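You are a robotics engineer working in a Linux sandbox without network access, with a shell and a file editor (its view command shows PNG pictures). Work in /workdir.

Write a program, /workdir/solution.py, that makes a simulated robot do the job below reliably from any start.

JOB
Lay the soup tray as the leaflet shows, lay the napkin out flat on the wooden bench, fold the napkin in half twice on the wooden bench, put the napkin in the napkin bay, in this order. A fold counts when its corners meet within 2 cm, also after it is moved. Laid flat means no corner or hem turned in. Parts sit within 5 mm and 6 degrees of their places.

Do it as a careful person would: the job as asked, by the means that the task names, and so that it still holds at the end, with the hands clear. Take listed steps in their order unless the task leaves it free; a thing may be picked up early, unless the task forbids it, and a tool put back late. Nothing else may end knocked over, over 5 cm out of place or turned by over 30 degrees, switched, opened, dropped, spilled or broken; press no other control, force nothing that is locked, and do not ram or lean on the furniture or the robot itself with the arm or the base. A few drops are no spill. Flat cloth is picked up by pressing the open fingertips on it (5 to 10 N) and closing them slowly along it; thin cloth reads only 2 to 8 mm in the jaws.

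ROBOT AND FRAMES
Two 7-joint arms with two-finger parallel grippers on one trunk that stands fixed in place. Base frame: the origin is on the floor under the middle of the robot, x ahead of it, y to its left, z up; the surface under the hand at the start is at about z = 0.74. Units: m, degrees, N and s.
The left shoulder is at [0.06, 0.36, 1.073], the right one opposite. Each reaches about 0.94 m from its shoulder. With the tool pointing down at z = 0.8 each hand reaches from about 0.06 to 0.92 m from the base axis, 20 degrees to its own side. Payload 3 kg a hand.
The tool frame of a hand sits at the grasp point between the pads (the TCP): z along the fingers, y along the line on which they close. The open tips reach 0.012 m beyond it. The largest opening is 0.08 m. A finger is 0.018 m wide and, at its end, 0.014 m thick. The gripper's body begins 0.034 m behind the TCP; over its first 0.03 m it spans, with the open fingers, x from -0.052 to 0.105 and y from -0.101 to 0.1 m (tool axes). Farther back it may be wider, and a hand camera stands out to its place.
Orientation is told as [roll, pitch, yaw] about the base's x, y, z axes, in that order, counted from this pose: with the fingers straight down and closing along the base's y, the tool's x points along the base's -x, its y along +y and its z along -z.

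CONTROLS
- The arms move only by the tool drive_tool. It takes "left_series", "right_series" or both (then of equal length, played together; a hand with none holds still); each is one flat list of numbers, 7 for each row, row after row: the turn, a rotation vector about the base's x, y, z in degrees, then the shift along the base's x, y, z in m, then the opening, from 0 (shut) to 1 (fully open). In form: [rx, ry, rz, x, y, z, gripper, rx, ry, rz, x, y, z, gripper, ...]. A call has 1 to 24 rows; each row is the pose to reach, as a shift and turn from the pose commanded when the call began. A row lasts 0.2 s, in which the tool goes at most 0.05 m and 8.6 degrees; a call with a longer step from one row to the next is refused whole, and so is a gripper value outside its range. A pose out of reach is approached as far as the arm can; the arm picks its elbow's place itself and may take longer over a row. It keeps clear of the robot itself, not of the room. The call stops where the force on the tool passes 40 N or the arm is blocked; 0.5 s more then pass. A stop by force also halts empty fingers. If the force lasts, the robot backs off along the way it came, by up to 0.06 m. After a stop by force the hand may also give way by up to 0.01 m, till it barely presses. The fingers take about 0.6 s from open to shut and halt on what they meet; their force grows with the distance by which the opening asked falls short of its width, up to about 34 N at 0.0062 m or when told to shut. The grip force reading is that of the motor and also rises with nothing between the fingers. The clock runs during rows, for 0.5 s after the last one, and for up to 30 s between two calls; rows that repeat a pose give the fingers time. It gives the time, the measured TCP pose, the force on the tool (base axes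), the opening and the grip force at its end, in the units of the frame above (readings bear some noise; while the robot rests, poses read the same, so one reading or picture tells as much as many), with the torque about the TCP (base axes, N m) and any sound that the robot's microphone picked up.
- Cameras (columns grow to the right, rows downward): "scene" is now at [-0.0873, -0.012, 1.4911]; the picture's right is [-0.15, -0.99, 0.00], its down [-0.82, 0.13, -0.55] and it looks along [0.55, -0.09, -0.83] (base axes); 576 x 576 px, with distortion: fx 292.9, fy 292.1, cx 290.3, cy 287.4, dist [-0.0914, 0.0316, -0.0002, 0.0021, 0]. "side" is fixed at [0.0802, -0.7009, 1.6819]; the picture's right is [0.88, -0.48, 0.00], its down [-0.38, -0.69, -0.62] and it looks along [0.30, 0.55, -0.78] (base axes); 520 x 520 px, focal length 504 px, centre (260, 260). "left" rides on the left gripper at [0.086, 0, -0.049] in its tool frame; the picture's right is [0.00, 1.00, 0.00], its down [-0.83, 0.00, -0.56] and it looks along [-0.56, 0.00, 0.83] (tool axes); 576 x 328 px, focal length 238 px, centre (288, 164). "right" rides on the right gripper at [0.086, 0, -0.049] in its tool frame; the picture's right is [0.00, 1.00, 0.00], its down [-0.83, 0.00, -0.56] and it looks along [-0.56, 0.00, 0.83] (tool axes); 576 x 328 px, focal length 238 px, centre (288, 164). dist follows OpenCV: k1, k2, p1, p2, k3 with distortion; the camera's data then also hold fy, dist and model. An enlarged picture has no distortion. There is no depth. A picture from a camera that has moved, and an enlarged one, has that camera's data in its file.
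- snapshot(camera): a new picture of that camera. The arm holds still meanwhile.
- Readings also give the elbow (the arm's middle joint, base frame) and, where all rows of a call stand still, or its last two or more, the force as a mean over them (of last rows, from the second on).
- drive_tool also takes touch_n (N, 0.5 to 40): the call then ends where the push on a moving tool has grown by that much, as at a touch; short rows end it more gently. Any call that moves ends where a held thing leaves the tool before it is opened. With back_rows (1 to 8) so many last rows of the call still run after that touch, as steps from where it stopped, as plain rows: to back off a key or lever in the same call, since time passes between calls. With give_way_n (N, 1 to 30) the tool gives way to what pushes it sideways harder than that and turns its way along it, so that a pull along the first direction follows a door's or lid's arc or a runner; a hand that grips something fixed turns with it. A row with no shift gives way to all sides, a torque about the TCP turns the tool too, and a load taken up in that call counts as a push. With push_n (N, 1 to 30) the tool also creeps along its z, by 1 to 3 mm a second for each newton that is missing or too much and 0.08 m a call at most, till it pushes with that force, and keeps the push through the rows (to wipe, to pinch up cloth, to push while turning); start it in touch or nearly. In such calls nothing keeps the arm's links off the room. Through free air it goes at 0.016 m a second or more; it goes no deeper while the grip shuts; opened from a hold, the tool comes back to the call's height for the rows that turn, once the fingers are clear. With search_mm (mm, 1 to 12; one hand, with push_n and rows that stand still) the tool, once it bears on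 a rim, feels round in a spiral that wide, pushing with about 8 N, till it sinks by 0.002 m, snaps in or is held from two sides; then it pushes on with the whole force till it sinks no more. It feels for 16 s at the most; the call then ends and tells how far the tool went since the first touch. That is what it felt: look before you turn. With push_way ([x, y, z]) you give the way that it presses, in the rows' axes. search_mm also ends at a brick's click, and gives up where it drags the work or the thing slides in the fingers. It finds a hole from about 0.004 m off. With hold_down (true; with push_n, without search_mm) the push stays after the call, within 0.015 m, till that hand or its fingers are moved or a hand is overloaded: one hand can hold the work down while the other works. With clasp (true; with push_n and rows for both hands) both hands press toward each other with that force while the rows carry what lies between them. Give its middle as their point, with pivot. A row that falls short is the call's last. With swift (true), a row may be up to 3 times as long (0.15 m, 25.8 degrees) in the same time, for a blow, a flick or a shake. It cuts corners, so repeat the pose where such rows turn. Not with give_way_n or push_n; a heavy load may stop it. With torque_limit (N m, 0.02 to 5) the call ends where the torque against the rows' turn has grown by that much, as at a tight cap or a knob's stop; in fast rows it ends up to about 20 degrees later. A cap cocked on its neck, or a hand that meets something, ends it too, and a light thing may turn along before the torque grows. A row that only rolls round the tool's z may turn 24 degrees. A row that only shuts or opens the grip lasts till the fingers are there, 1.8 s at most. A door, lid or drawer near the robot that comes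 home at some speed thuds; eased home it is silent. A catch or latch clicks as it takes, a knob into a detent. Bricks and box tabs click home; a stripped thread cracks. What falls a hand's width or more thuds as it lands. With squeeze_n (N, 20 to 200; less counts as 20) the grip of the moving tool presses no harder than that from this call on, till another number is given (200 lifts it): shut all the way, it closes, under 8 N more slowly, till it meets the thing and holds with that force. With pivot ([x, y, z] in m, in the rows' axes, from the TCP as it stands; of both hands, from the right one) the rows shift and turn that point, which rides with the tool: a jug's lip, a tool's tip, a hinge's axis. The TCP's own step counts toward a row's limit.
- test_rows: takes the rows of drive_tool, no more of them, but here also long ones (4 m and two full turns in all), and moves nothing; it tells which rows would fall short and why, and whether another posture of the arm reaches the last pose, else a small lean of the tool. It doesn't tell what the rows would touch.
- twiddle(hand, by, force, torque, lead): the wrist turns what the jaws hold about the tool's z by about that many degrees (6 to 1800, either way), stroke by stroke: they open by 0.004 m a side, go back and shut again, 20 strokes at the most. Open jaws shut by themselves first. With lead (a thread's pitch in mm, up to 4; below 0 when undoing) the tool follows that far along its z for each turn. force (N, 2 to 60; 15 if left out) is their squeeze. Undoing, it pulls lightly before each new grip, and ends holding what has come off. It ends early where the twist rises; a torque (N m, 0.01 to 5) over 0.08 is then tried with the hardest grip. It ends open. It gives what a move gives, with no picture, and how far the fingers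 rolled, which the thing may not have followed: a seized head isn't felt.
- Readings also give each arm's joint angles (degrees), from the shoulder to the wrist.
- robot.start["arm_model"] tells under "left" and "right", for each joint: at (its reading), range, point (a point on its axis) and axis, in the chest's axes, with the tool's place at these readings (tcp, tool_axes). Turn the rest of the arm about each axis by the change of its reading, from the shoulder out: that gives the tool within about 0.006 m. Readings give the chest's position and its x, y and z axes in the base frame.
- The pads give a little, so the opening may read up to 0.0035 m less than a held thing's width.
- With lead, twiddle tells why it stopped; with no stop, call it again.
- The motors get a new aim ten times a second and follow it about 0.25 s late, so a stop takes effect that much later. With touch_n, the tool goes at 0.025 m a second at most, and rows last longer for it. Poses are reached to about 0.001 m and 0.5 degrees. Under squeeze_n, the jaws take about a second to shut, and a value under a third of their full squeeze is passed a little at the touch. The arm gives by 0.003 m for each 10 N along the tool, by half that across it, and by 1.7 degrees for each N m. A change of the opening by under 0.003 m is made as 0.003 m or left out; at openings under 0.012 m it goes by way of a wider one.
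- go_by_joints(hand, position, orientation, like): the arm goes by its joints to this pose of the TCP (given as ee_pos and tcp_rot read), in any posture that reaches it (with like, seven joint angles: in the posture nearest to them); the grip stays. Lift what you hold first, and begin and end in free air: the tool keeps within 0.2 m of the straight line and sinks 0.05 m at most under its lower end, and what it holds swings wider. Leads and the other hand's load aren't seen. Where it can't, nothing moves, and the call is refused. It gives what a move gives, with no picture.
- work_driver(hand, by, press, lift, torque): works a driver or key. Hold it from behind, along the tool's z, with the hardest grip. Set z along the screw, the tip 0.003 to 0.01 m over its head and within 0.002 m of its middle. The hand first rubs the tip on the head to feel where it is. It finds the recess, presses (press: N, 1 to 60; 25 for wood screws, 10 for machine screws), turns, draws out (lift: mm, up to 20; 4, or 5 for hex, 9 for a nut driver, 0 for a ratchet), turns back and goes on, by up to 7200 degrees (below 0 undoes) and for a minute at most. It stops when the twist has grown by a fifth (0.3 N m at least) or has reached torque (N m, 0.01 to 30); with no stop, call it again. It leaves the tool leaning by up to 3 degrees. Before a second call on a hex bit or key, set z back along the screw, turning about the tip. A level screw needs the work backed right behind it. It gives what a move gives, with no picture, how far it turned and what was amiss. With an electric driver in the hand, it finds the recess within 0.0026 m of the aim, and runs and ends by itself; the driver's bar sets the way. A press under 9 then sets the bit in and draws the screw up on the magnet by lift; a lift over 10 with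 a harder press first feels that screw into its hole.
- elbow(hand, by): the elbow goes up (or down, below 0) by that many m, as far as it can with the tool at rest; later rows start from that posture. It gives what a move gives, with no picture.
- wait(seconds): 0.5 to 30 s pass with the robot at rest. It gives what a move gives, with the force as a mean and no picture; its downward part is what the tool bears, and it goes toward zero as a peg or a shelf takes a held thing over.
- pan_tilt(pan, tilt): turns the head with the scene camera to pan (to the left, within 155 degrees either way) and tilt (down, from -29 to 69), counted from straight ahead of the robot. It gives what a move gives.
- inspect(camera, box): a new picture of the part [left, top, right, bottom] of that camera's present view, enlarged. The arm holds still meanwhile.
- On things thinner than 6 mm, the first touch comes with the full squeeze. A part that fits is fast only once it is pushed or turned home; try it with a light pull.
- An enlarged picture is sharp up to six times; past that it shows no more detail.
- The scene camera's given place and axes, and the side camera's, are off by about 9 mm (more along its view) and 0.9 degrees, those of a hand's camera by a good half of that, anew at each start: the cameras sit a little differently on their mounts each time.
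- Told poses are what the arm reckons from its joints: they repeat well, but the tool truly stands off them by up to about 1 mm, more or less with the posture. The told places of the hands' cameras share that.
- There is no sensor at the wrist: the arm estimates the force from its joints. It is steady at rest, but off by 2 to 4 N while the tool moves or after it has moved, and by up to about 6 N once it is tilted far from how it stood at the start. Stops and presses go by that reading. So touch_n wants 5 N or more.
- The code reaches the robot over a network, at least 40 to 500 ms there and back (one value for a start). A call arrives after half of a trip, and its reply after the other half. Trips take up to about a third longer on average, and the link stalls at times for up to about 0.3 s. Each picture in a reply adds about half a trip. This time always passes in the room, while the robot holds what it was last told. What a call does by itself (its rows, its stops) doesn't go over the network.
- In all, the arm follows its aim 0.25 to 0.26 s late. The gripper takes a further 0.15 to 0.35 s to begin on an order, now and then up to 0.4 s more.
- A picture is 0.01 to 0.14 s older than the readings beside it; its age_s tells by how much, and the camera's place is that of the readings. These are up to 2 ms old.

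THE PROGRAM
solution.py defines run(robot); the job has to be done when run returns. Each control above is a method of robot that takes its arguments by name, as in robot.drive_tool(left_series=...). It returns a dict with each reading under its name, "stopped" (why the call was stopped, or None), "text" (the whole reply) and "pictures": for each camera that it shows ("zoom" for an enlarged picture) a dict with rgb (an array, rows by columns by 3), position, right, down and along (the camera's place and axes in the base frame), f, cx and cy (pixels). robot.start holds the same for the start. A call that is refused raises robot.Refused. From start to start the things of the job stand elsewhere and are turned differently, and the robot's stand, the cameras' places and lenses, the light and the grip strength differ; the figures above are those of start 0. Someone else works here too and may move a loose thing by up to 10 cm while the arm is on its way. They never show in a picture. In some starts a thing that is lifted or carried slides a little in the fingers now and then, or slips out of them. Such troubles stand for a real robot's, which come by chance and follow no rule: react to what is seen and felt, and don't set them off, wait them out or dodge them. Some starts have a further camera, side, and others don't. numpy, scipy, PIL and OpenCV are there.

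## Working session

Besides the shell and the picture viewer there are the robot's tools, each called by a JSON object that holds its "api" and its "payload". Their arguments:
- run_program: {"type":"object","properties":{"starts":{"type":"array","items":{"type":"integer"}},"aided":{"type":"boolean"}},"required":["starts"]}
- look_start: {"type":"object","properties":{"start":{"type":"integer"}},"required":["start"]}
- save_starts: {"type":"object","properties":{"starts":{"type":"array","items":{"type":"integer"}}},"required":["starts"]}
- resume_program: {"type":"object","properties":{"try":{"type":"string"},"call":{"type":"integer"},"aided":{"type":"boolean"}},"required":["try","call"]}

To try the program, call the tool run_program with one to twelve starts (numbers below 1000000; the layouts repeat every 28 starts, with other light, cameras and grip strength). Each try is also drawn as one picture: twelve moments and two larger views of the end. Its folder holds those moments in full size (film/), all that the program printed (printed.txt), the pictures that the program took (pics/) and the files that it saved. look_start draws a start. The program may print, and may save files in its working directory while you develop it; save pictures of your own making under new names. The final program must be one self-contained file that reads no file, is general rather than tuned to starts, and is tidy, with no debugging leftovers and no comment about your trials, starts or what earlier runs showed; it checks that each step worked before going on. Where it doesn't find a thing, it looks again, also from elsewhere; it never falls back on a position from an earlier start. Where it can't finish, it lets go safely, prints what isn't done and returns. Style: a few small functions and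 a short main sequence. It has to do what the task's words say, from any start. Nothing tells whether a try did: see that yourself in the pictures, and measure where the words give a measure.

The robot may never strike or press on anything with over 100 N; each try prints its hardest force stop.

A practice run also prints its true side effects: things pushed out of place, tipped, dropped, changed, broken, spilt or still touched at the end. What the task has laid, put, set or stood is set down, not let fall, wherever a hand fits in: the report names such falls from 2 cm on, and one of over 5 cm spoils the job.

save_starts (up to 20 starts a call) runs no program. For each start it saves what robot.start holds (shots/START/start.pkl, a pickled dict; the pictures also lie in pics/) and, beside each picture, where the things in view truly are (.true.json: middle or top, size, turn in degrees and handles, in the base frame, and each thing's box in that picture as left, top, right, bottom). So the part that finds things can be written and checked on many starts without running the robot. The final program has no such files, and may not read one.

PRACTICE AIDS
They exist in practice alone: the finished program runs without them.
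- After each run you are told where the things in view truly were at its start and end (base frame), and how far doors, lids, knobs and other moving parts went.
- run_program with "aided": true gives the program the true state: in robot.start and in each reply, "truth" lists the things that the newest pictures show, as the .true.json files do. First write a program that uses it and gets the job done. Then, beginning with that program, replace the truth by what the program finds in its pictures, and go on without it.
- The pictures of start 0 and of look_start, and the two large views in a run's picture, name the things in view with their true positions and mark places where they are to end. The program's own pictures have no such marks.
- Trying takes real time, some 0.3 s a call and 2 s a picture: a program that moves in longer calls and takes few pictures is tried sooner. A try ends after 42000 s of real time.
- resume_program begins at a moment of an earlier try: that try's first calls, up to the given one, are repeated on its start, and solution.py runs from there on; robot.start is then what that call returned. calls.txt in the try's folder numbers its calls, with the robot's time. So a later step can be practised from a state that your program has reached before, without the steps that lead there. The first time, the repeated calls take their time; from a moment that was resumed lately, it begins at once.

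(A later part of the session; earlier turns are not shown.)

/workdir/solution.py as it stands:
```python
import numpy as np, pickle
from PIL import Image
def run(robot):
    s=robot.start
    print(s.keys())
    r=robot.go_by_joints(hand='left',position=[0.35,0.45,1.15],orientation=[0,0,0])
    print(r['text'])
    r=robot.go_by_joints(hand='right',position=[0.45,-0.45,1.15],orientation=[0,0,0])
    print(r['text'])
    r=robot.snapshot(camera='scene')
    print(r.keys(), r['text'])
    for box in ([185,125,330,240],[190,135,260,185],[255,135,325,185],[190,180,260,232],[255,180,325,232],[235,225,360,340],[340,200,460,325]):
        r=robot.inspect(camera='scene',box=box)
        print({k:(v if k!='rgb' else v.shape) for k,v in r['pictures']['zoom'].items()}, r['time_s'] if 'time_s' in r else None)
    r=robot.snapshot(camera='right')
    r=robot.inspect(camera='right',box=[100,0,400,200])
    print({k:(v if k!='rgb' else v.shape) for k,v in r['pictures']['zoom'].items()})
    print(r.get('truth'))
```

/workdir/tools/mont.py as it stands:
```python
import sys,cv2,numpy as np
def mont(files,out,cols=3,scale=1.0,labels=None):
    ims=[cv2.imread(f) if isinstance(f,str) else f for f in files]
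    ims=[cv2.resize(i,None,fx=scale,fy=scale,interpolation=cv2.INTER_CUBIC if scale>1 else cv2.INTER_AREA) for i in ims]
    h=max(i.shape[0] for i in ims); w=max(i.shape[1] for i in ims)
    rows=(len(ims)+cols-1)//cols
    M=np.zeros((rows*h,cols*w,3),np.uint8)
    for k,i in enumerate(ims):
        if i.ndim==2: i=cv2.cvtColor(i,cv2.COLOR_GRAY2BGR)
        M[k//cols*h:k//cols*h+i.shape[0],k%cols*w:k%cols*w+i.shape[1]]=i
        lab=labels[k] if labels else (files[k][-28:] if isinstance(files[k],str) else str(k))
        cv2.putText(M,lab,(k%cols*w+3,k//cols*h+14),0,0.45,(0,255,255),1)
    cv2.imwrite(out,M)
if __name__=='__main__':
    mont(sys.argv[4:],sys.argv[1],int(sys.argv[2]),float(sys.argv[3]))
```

View /workdir/view/a.png

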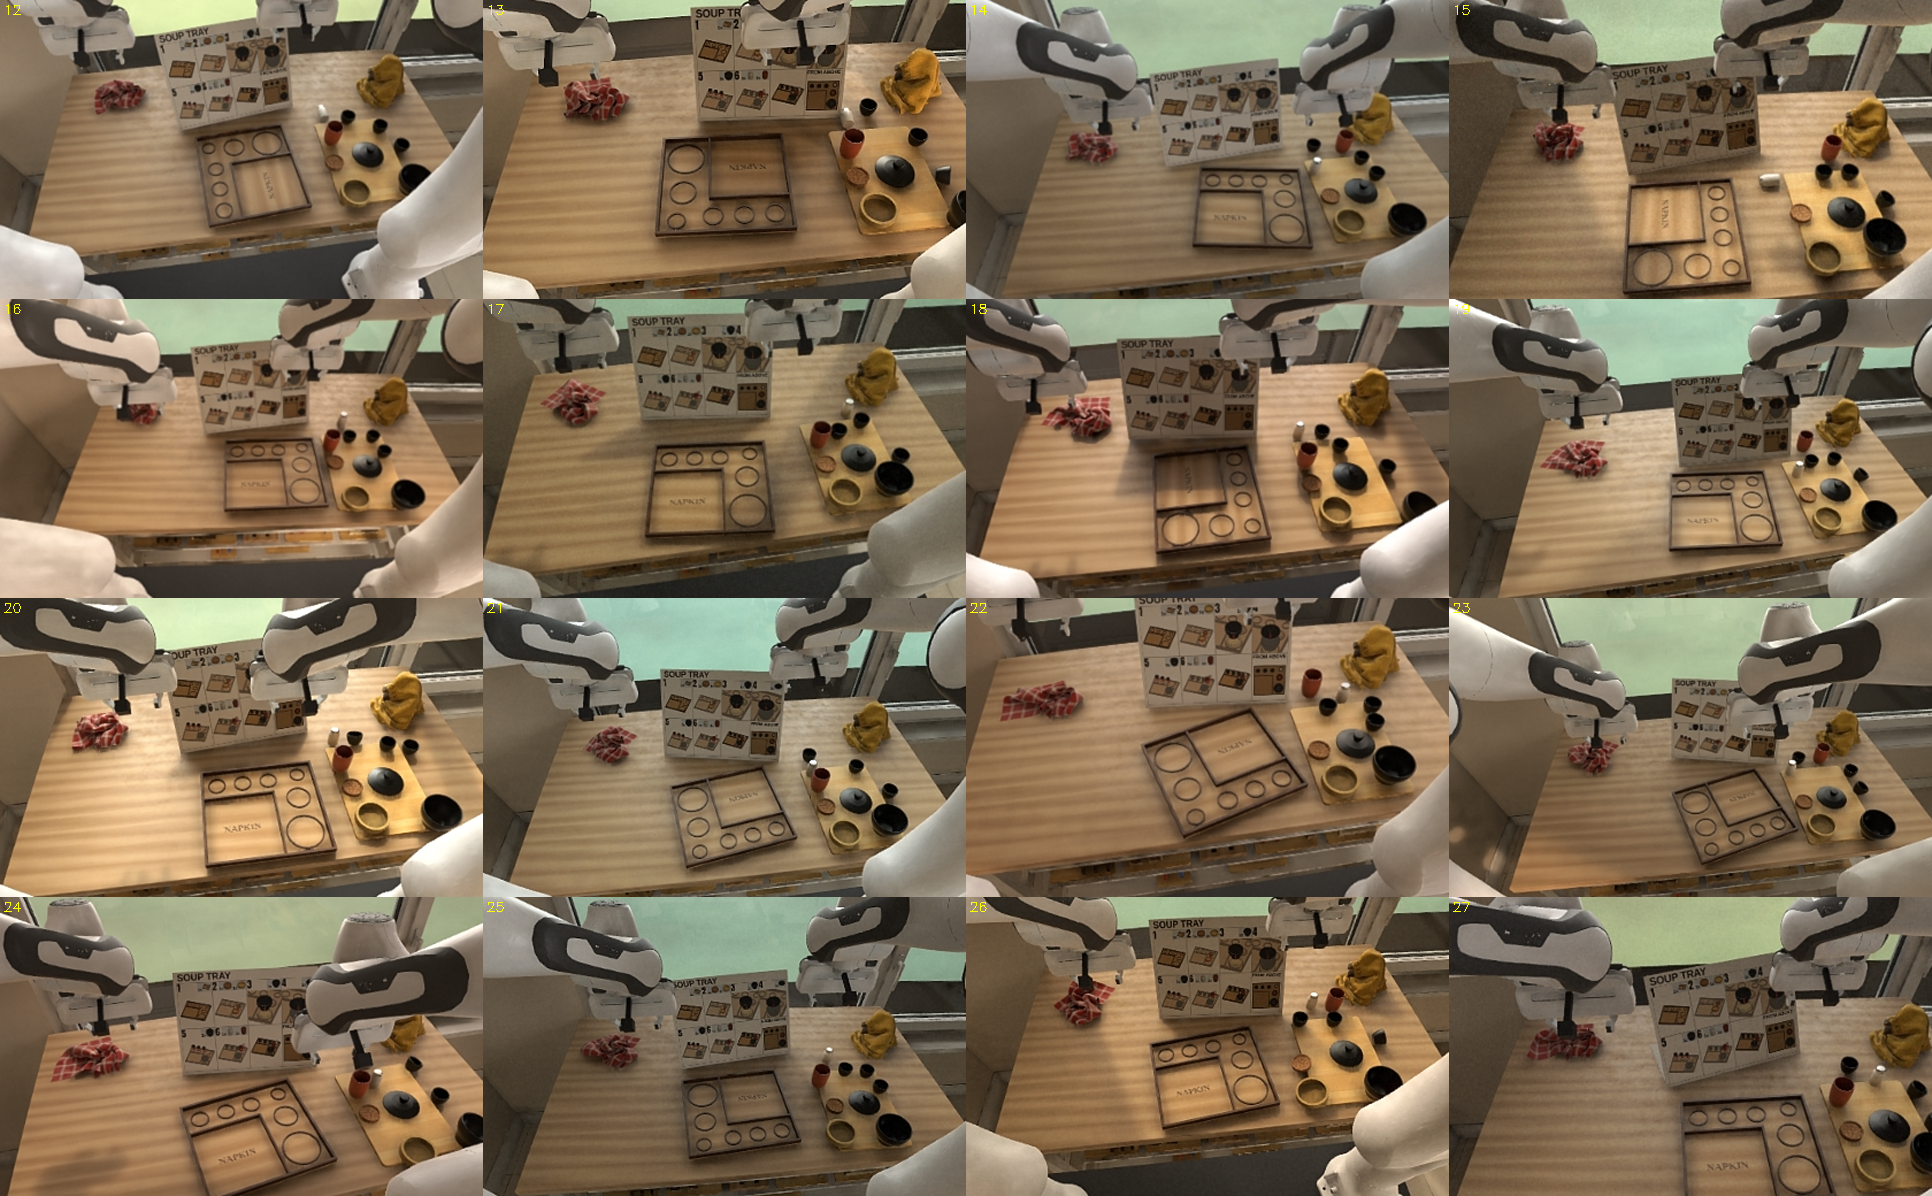

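```bash
cd /workdir; mkdir -p src; cat > src/exp_base.py <<'E'
import time, pickle
import cv2
import numpy as np
from scipy.spatial.transform import Rotation as Rot
DOWN = np.diag([-1.0, 1.0, -1.0])
def ori(yaw=0, pitch=0, roll=0):
    return Rot.from_euler('xyz', [roll, pitch, yaw], degrees=True).as_matrix() @ DOWN
class B:
    def __init__(s, robot):
        s.r = robot; s.now = dict(robot.start); s.open = {h: min(1, s.now[h+'_gripper_width']/0.08) if s.now[h+'_grip_force']<5 else 0 for h in ('left','right')}
        s.truth = robot.start.get('truth'); s.t0=time.time()
    def take(s, r):
        s.now.update(r)
        if r.get('truth'): s.truth = r['truth']
        return r
    def pos(s, h): return np.array(s.now[h+'_ee_pos'])
    def rot(s, h): return Rot.from_euler('xyz', s.now[h+'_tcp_rot'], degrees=True).as_matrix() @ DOWN
    def thing(s, n): return [t for t in s.truth if t['name']==n][0]
    def go(s, goals, step=0.045, turn=8.0, hold=0, **kw):
        """goals: hand -> list of (pos, rot, opening) waypoints"""
        n_way = len(next(iter(goals.values())))
        poses = {h: [] for h in goals}
        cur = {h: (s.pos(h), s.rot(h), s.open[h]) for h in goals}
        for k in range(n_way):
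            tgt = {}
            for h in goals:
                g = list(goals[h][k]) + [None]*3
                tgt[h] = tuple(c if v is None else v for c, v in zip(cur[h], g))
            n = 1
            for h in goals:
                n = max(n, int(np.ceil(np.linalg.norm(np.array(tgt[h][0])-cur[h][0])/step)), int(np.ceil(np.degrees(Rot.from_matrix(tgt[h][1]@cur[h][1].T).magnitude())/turn)), kw.get('rows',1))
            for h in goals:
                rv = Rot.from_matrix(tgt[h][1]@cur[h][1].T).as_rotvec()
                for i in range(1, n+1):
                    a = i/n
                    poses[h].append((cur[h][0]+a*(np.array(tgt[h][0])-cur[h][0]), Rot.from_rotvec(a*rv).as_matrix()@cur[h][1], cur[h][2]+a*(tgt[h][2]-cur[h][2])))
                cur[h] = (np.array(tgt[h][0],float), tgt[h][1], tgt[h][2])
        kw.pop('rows',None)
        for h in goals: poses[h] += [poses[h][-1]]*hold
        N = len(next(iter(poses.values())))
        ref = {h: (s.pos(h), s.rot(h)) for h in goals}
        for i in range(0, N, 24):
            args = {}
            for h in goals:
                rows = []
                for p, R, o in poses[h][i:i+24]:
                    rows += list(Rot.from_matrix(R@ref[h][1].T).as_rotvec(degrees=True)) + list(p-ref[h][0]) + [float(np.clip(o,0,1))]
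                args[h+'_series'] = [float(v) for v in rows]
                ref[h] = poses[h][i:i+24][-1][:2]; s.open[h] = poses[h][i:i+24][-1][2]
            t=time.time()
            r = s.take(s.r.drive_tool(**args, **kw))
            print('go %.1f (real %.1f)'%(r['time_s'], time.time()-t), r['stopped'], *[(h, r[h+'_ee_pos'], r[h+'_tcp_rot'], r[h+'_contact_force'], r[h+'_gripper_width'], r[h+'_grip_force']) for h in goals], list(r.get('pictures',{})))
            if r['stopped']: break
        return r
    def mv(s, h, p=None, R=None, o=None, **kw): return s.go({h: [(p, R, o)]}, **kw)
    def snap(s, c, box=None):
        r = s.take(s.r.snapshot(camera=c) if box is None else s.r.inspect(camera=c, box=[int(b) for b in box]))
        return r['pictures'][c if box is None else 'zoom']
    def nap(s):
        try: t=s.thing('napkin'); print('   napkin', t['own_corners'], t['lies_open'], t['top_z'])
        except IndexError: print('   napkin unseen'); return None
        return t
E
cat > src/e1.py <<'E'
def run(robot):
    b=B(robot)
    t=b.nap()
    c=np.array(t['centre'])
    b.go({'left':[([c[0]-0.06,c[1],0.95],ori(0))],'right':[([0.4,-0.3,1.1],ori(0))]})
    b.snap('left'); b.snap('left',[150,40,430,250])
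    k=np.array(t['own_corners'][0])
    b.mv('left',[k[0],k[1],0.80],ori(0),0.5)
    b.snap('left')
    r=b.mv('left',[k[0],k[1],0.74],touch_n=6)
    print(r['text'])
    r=b.mv('left',None,None,0,rows=8,push_n=7,hold=2)
    print(r['text'])
    b.snap('left'); b.nap()
    b.mv('left',[0.6,0.33,1.25])
    b.snap('left'); b.snap('scene'); b.nap()
    b.mv('left',[0.45,0.25,1.25])
    b.mv('right',[0.45,-0.1,1.05],ori(90,-30))
    b.snap('right'); b.snap('scene'); b.nap()
E
cat src/exp_base.py src/e1.py > solution.py
```

```text
(no output)
```

{"api": "run_program", "payload": {"starts": [0], "aided": true}}

```text
start 0: the program ran to its end; ended at 18 s after 15 calls; force stops 0; side effects: napkin is still touched; picture: runs/004_start0/film.png
truly, at the start (base frame, m): soup tray middle [0.437, -0.112, 0.751], turned 179.0 degrees; straw bowl stand middle [0.308, -0.379, 0.762], turned -90.0 degrees; clay soup bowl middle [0.313, -0.507, 0.781], turned -90.0 degrees; soup bowl lid middle [0.423, -0.463, 0.771], turned -90.0 degrees; sauce dish middle [0.555, -0.424, 0.767], turned -90.0 degrees; sauce dish middle [0.556, -0.514, 0.767], turned -90.0 degrees; sauce dish middle [0.459, -0.584, 0.762], turned 88.0 degrees; cork coaster middle [0.414, -0.359, 0.757], turned -90.0 degrees; red clay tumbler middle [0.498, -0.358, 0.786], turned -90.0 degrees; salt shaker middle [0.662, -0.369, 0.769], turned -43.0 degrees; napkin middle [0.795, 0.342, 0.754], its own corners [[0.754, 0.314, 0.741], [0.715, 0.382, 0.741], [0.784, 0.447, 0.75], [0.878, 0.253, 0.741]], 35% lying open; wooden bench top [0.63, -0.1, 0.74], turned -90.0 degrees; napkin bay top [0.499, -0.066, 0.746], turned 179.0 degrees; tray leaflet middle [0.782, -0.052, 0.873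], turned -92.0 degrees; table ware board middle [0.42, -0.445, 0.745], turned -90.0 degrees
truly, at the end (base frame, m): soup tray middle [0.437, -0.112, 0.751], turned 179.0 degrees; straw bowl stand middle [0.308, -0.379, 0.762], turned -90.0 degrees; clay soup bowl middle [0.313, -0.507, 0.781], turned -90.0 degrees; soup bowl lid middle [0.423, -0.463, 0.771], turned -90.0 degrees; sauce dish middle [0.555, -0.424, 0.767], turned -90.0 degrees; sauce dish middle [0.556, -0.514, 0.767], turned -90.0 degrees; sauce dish middle [0.459, -0.584, 0.762], turned 88.0 degrees; cork coaster middle [0.414, -0.359, 0.757], turned -90.0 degrees; red clay tumbler middle [0.498, -0.358, 0.786], turned -90.0 degrees; salt shaker middle [0.662, -0.369, 0.769], turned -43.0 degrees; napkin middle [0.468, 0.255, 1.172], its own corners [[0.378, 0.279, 1.177], [0.441, 0.299, 1.164], [0.471, 0.263, 1.039], [0.497, 0.213, 1.031]], 15% lying open; wooden bench top [0.63, -0.1, 0.74], turned -90.0 degrees; napkin bay top [0.499, -0.066, 0.746], turned 179.0 degrees; tray leaflet middle [0.782, -0.052, 0.873], turned -92.0 degrees
eft_ft_torque: [0.27, -0.03, 0.03]
left_gripper_width: 0.04
left_grip_force: 0.1
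left_joint angles: [5.2, 51.7, -1.6, 88.5, 2.1, 39.8, 2.7]
left_elbow: [0.358, 0.3349, 1.2041]
right_ee_pos: [0.4, -0.3002, 1.0999]
right_tcp_rot: [0.0, 0.0, 0.0]
right_contact_force: [-0.7, 0.4, -0.5]
right_ft_torque: [-0.11, -0.01, -0.02]
right_gripper_width: 0.08
right_grip_force: 0.1
right_joint angles: [7.8, -38.1, 1.9, 149.9, 1.3, 68.3, 8.9]
right_elbow: [-0.0691, -0.3751, 1.373]
left joints allow a turn about the tool's z of: [240.0, -140.0]
chest position: [0.0, -0.0001, 1.0729]
chest axes: [[1.0, 0.0, 0.0], [0.0, 1.0, 0.0], [0.0, 0.0, 1.0]]
head pan, tilt: [-8.9, 56.5]
stopped in row 2 (left hand): the force on the tool changed by as much as was asked; the commanded pose now lies on the row's line, as far along as the tool got
go 9.9 (real 19.4) None ('left', [0.7548, 0.3144, 0.7543], [-0.1, -0.4, 0.1], [0.5, -0.3, 6.6], 0.0023, 34.8) []
time_s: 9.9
left_ee_pos: [0.7548, 0.3144, 0.7543]
left_tcp_rot: [-0.1, -0.4, 0.1]
left_contact_force: [0.5, -0.3, 6.6]
left_mean force: [0.59, -0.33, 6.7]
left_ft_torque: [0.16, 0.02, 0.03]
left_gripper_width: 0.0023
left_grip_force: 34.8
left_joint angles: [5.1, 51.7, -1.6, 88.8, 2.1, 39.1, 2.6]
left_elbow: [0.358, 0.336, 1.2041]
right_ee_pos: [0.3999, -0.3003, 1.0999]
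right_tcp_rot: [0.0, 0.0, 0.0]
right_contact_force: [-0.7, 0.3, -0.6]
right_mean force: [-0.69, 0.39, -0.56]
right_ft_torque: [-0.11, -0.01, -0.01]
right_gripper_width: 0.08
right_grip_force: 0.1
right_joint angles: [7.8, -38.1, 1.9, 149.9, 1.3, 68.3, 8.9]
right_elbow: [-0.0691, -0.375, 1.3718]
left joints allow a turn about the tool's z of: [240.0, -140.0]
chest position: [-0.0002, -0.0002, 1.0729]
chest axes: [[1.0, 0.0, 0.0002], [0.0, 1.0, 0.0001], [-0.0002, -0.0001, 1.0]]
head pan, tilt: [-8.9, 56.5]
   napkin [[0.749, 0.319, 0.74], [0.715, 0.367, 0.749], [0.784, 0.446, 0.748], [0.878, 0.253, 0.741]] 0.34 0.785
go 12.9 (real 16.1) None ('left', [0.5988, 0.33, 1.2455], [-0.2, -0.2, 0.1], [0.7, -0.2, -1.3], 0.0023, 33.6) []
   napkin [[0.532, 0.364, 1.174], [0.59, 0.378, 1.16], [0.616, 0.343, 1.034], [0.632, 0.294, 1.026]] 0.14 1.269
go 14.6 (real 13.8) None ('left', [0.4501, 0.2499, 1.25], [-0.2, -0.2, 0.1], [0.7, 0.1, -0.6], 0.0023, 33.9) []
go 17.6 (real 14.8) None ('right', [0.4503, -0.0998, 1.05], [0.1, -30.1, 90.0], [0.8, -2.7, -2.0], 0.08, 0.0) []
   napkin [[0.378, 0.278, 1.176], [0.441, 0.299, 1.164], [0.472, 0.263, 1.038], [0.497, 0.213, 1.031]] 0.15 1.273
```

```bash
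cd /workdir; d=$(ls -d runs/* | tail -1); echo $d; grep -v -e elbow -e joint -e chest -e '^right_' $d/printed.txt; ls $d/pics/*.png
```

```text
runs/004_start0
   napkin [[0.754, 0.314, 0.741], [0.715, 0.382, 0.741], [0.784, 0.447, 0.75], [0.878, 0.253, 0.741]] 0.35 0.789
go 2.1 (real 2.6) None ('left', [0.735, 0.3425, 0.95], [0.0, 0.2, 0.0], [0.3, -0.2, -1.1], 0.08, 0.1) ('right', [0.4, -0.3002, 1.0998], [0.0, -0.1, 0.0], [0.1, 0.3, -0.7], 0.08, 0.0) []
go 3.8 (real 2.7) None ('left', [0.7541, 0.3127, 0.7994], [0.0, 0.2, 0.0], [1.7, -0.6, -1.3], 0.04, 0.1) []
go 6.7 (real 12.2) stopped in row 2 (left hand): the force on the tool changed by as much as was asked; the commanded pose now lies on the row's line, as far along as the tool got ('left', [0.7543, 0.3141, 0.7543], [0.0, 0.1, 0.1], [0.3, -2.0, 1.6], 0.04, 0.1) []
time_s: 6.7
left_ee_pos: [0.7543, 0.3141, 0.7543]
left_tcp_rot: [0.0, 0.1, 0.1]
left_contact_force: [0.3, -2.0, 1.6]
left_ft_torque: [0.27, -0.03, 0.03]
left_gripper_width: 0.04
left_grip_force: 0.1
head pan, tilt: [-8.9, 56.5]
stopped in row 2 (left hand): the force on the tool changed by as much as was asked; the commanded pose now lies on the row's line, as far along as the tool got
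go 9.9 (real 19.4) None ('left', [0.7548, 0.3144, 0.7543], [-0.1, -0.4, 0.1], [0.5, -0.3, 6.6], 0.0023, 34.8) []
time_s: 9.9
left_ee_pos: [0.7548, 0.3144, 0.7543]
left_tcp_rot: [-0.1, -0.4, 0.1]
left_contact_force: [0.5, -0.3, 6.6]
left_mean force: [0.59, -0.33, 6.7]
left_ft_torque: [0.16, 0.02, 0.03]
left_gripper_width: 0.0023
left_grip_force: 34.8
head pan, tilt: [-8.9, 56.5]
   napkin [[0.749, 0.319, 0.74], [0.715, 0.367, 0.749], [0.784, 0.446, 0.748], [0.878, 0.253, 0.741]] 0.34 0.785
go 12.9 (real 16.1) None ('left', [0.5988, 0.33, 1.2455], [-0.2, -0.2, 0.1], [0.7, -0.2, -1.3], 0.0023, 33.6) []
   napkin [[0.532, 0.364, 1.174], [0.59, 0.378, 1.16], [0.616, 0.343, 1.034], [0.632, 0.294, 1.026]] 0.14 1.269
go 14.6 (real 13.8) None ('left', [0.4501, 0.2499, 1.25], [-0.2, -0.2, 0.1], [0.7, 0.1, -0.6], 0.0023, 33.9) []
go 17.6 (real 14.8) None ('right', [0.4503, -0.0998, 1.05], [0.1, -30.1, 90.0], [0.8, -2.7, -2.0], 0.08, 0.0) []
   napkin [[0.378, 0.278, 1.176], [0.441, 0.299, 1.164], [0.472, 0.263, 1.038], [0.497, 0.213, 1.031]] 0.15 1.273
runs/004_start0/pics/000_left.png
runs/004_start0/pics/000_right.png
runs/004_start0/pics/000_scene.png
runs/004_start0/pics/000_side.png
runs/004_start0/pics/002_left.png
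runs/004_start0/pics/003_zoom.png
runs/004_start0/pics/005_left.png
runs/004_start0/pics/009_left.png
runs/004_start0/pics/012_left.png
runs/004_start0/pics/013_scene.png
runs/004_start0/pics/016_right.png
runs/004_start0/pics/017_scene.png
```

```bash
cd /workdir; d=runs/004_start0/pics; python3 tools/mont.py view/a.png 3 1.1 $d/002_left.png $d/003_zoom.png $d/005_left.png $d/009_left.png $d/012_left.png $d/016_right.png $d/013_scene.png $d/017_scene.png runs/004_start0/film/11*
```

```text
(no output)
```

View /workdir/view/a.png

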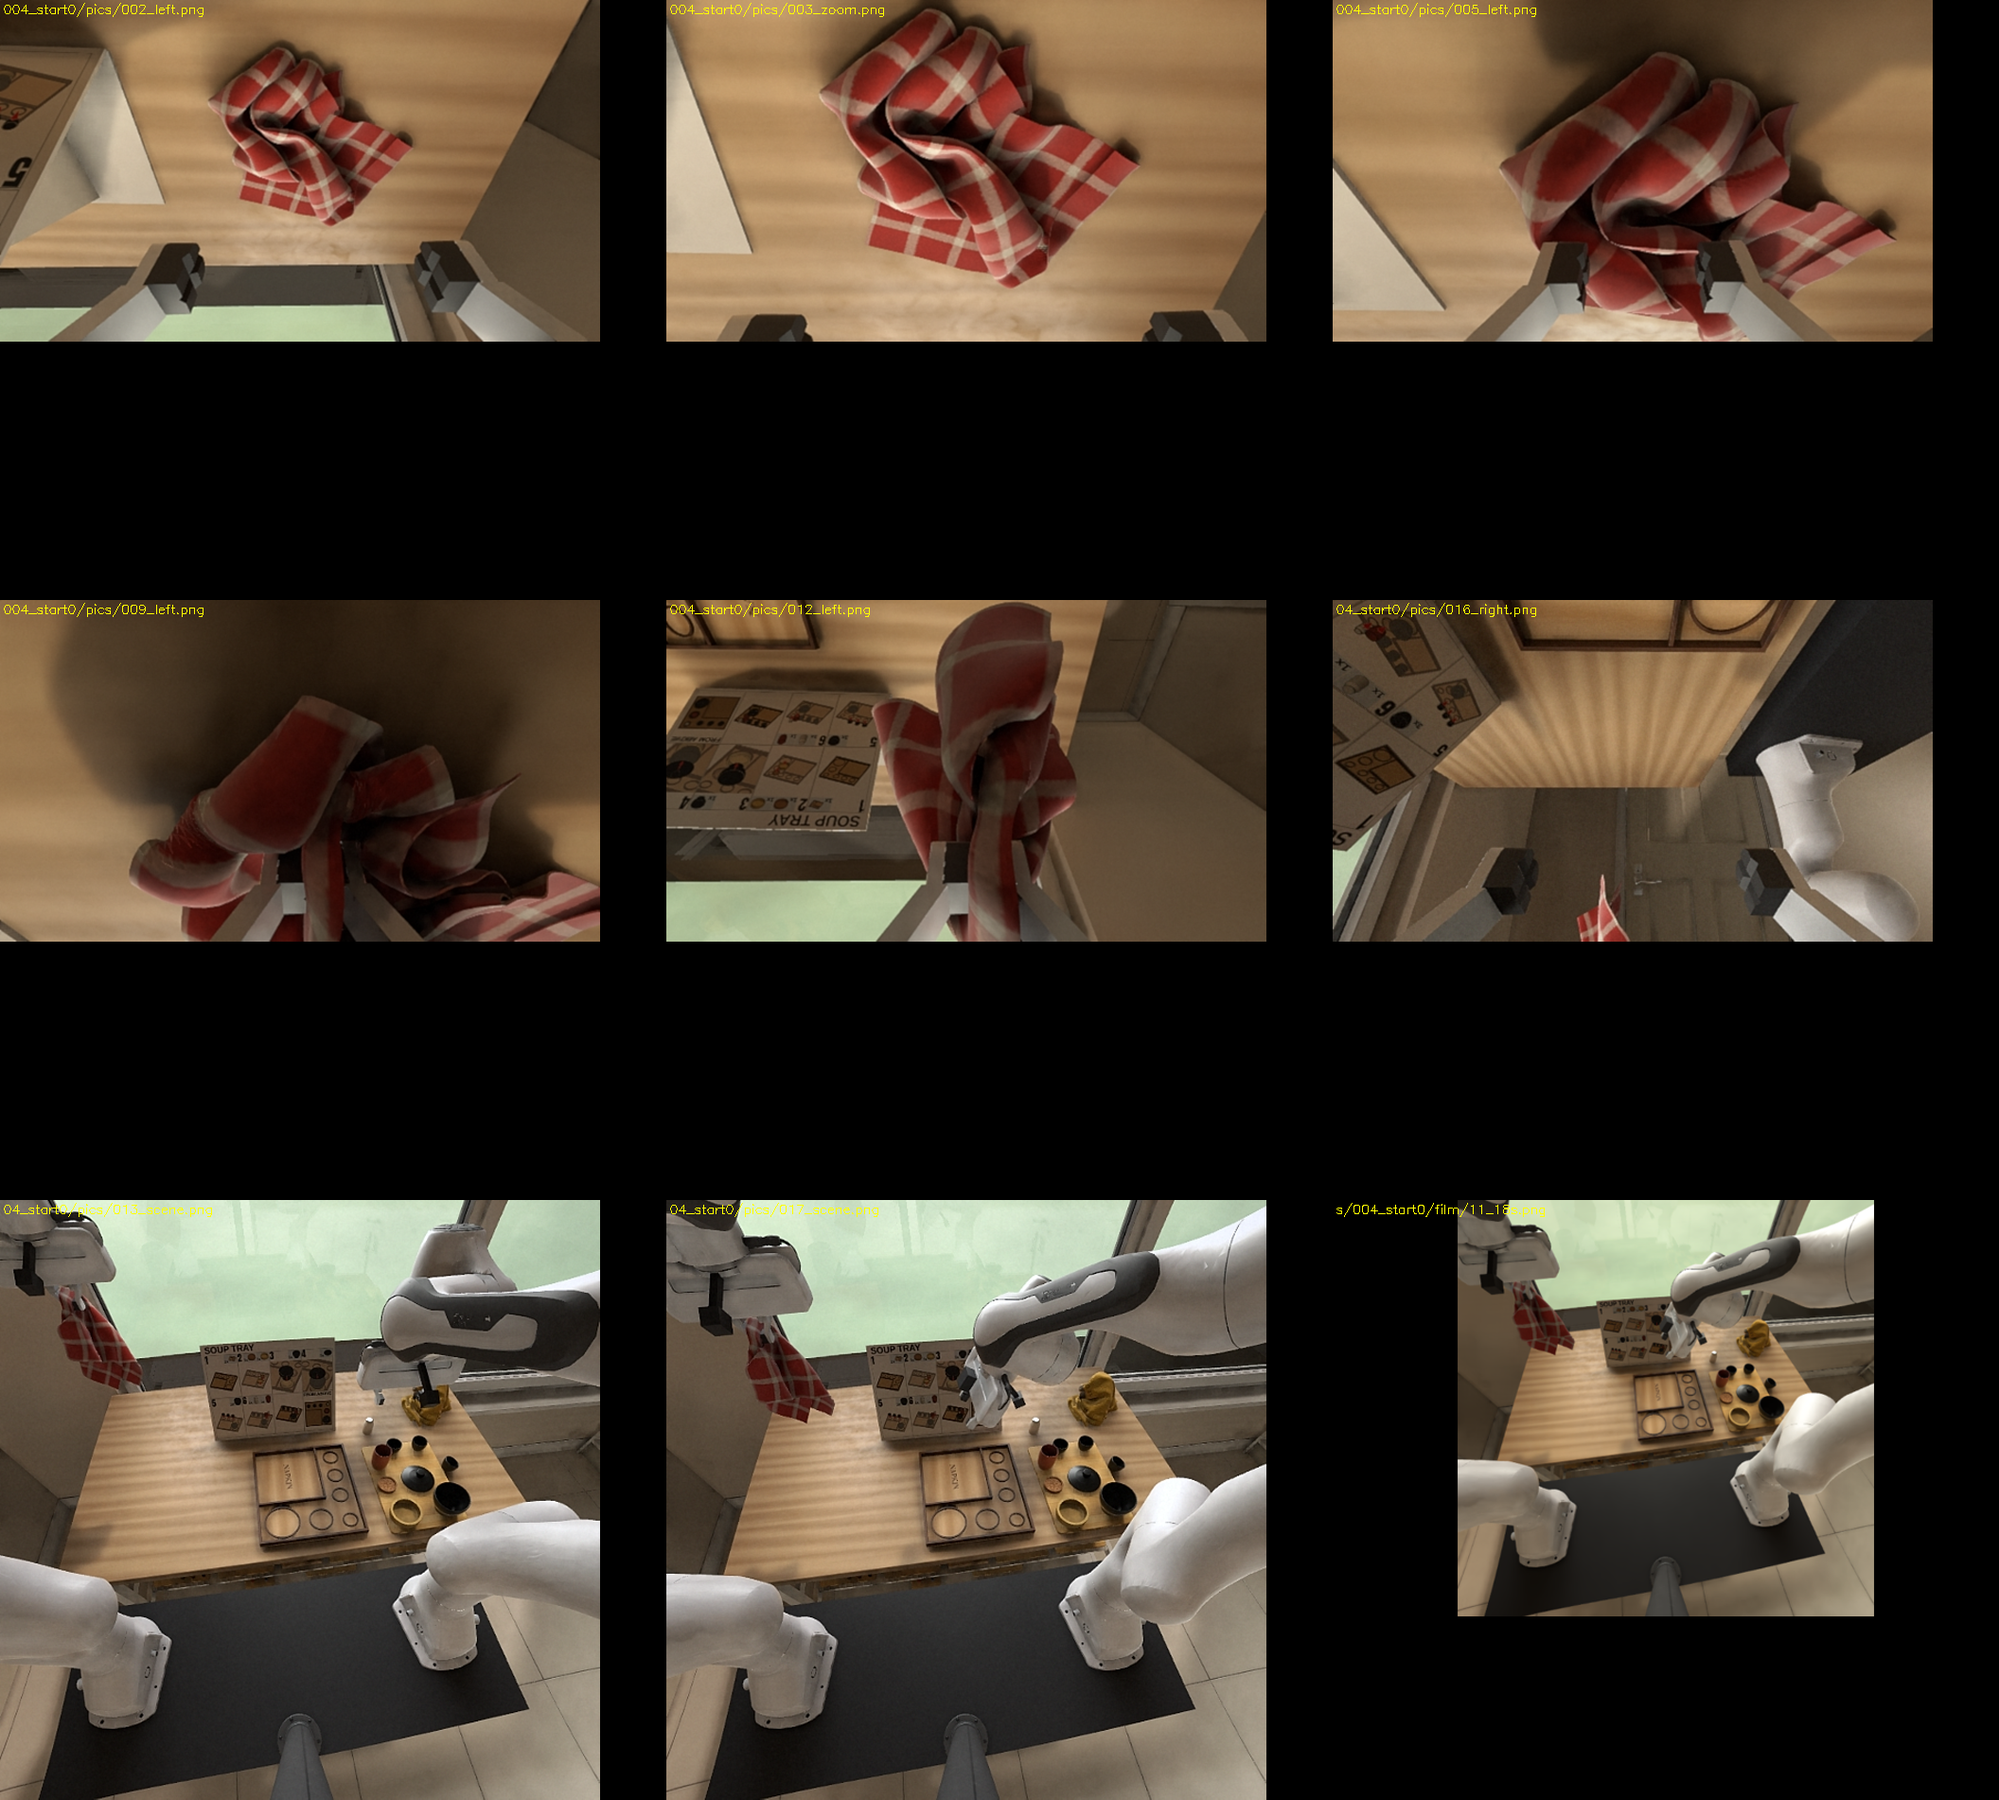

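```bash
cd /workdir; cat > src/e2.py <<'E'
Z=0.74
def pinch(b,h,xy,yaw,o=0.4,z=Z+0.018):
    b.go({h:[([xy[0],xy[1],Z+0.08],ori(yaw),o),([xy[0],xy[1],z],)]})
    b.go({h:[(None,),(None,None,0)]},rows=4,push_n=7,hold=1)
def look(b,xy=(0.62,0.36),z=1.12):
    b.mv('left',[xy[0],xy[1],z],ori(0,20),1)
    b.snap('left'); return b.nap()
def wrap(a): return (a+90)%180-90
def run(robot):
    b=B(robot)
    t=b.nap()
    c=np.array(t['centre']); y0=b.thing('wooden bench')['top'][1]+0.68-0.22
    b.go({'left':[([c[0]-0.06,c[1],0.95],ori(0))],'right':[([0.4,-0.3,1.1],ori(0))]})
    pinch(b,'left',c[:2]+[-0.03,0.04],0,0.4,Z+0.025)
    b.go({'left':[([0.78,y0,1.12],),([0.74,y0,1.02],),([0.38,y0,0.775],)]})
    b.go({'left':[(None,None,0.7),([0.38,y0,0.9],)]},rows=3)
    t=look(b,(0.5,y0))
    for it in range(2):
        K=np.array(t['own_corners']); k=K[np.argmax(K[:,0])]; c=np.array(t['centre'])
        d=(c-k)[:2]; d/=np.linalg.norm(d)
        pinch(b,'left',k[:2]+0.025*d,wrap(np.degrees(np.arctan2(d[1],d[0]))),0.35)
        b.snap('left')
        p=b.pos('left')
        b.go({'left':[([p[0]-0.05,p[1],0.95],),([0.7,y0,1.22],ori(0))]},hold=3)
        b.snap('scene',[40,20,260,300]); b.nap()
        b.go({'left':[([0.76,y0,1.14],),([0.30,y0,0.765],)]})
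        b.go({'left':[(None,None,0.5),([0.30,y0,0.9],)]},rows=3)
        t=look(b,(0.5,y0))
E
cat src/exp_base.py src/e2.py > solution.py
```

```text
(no output)
```

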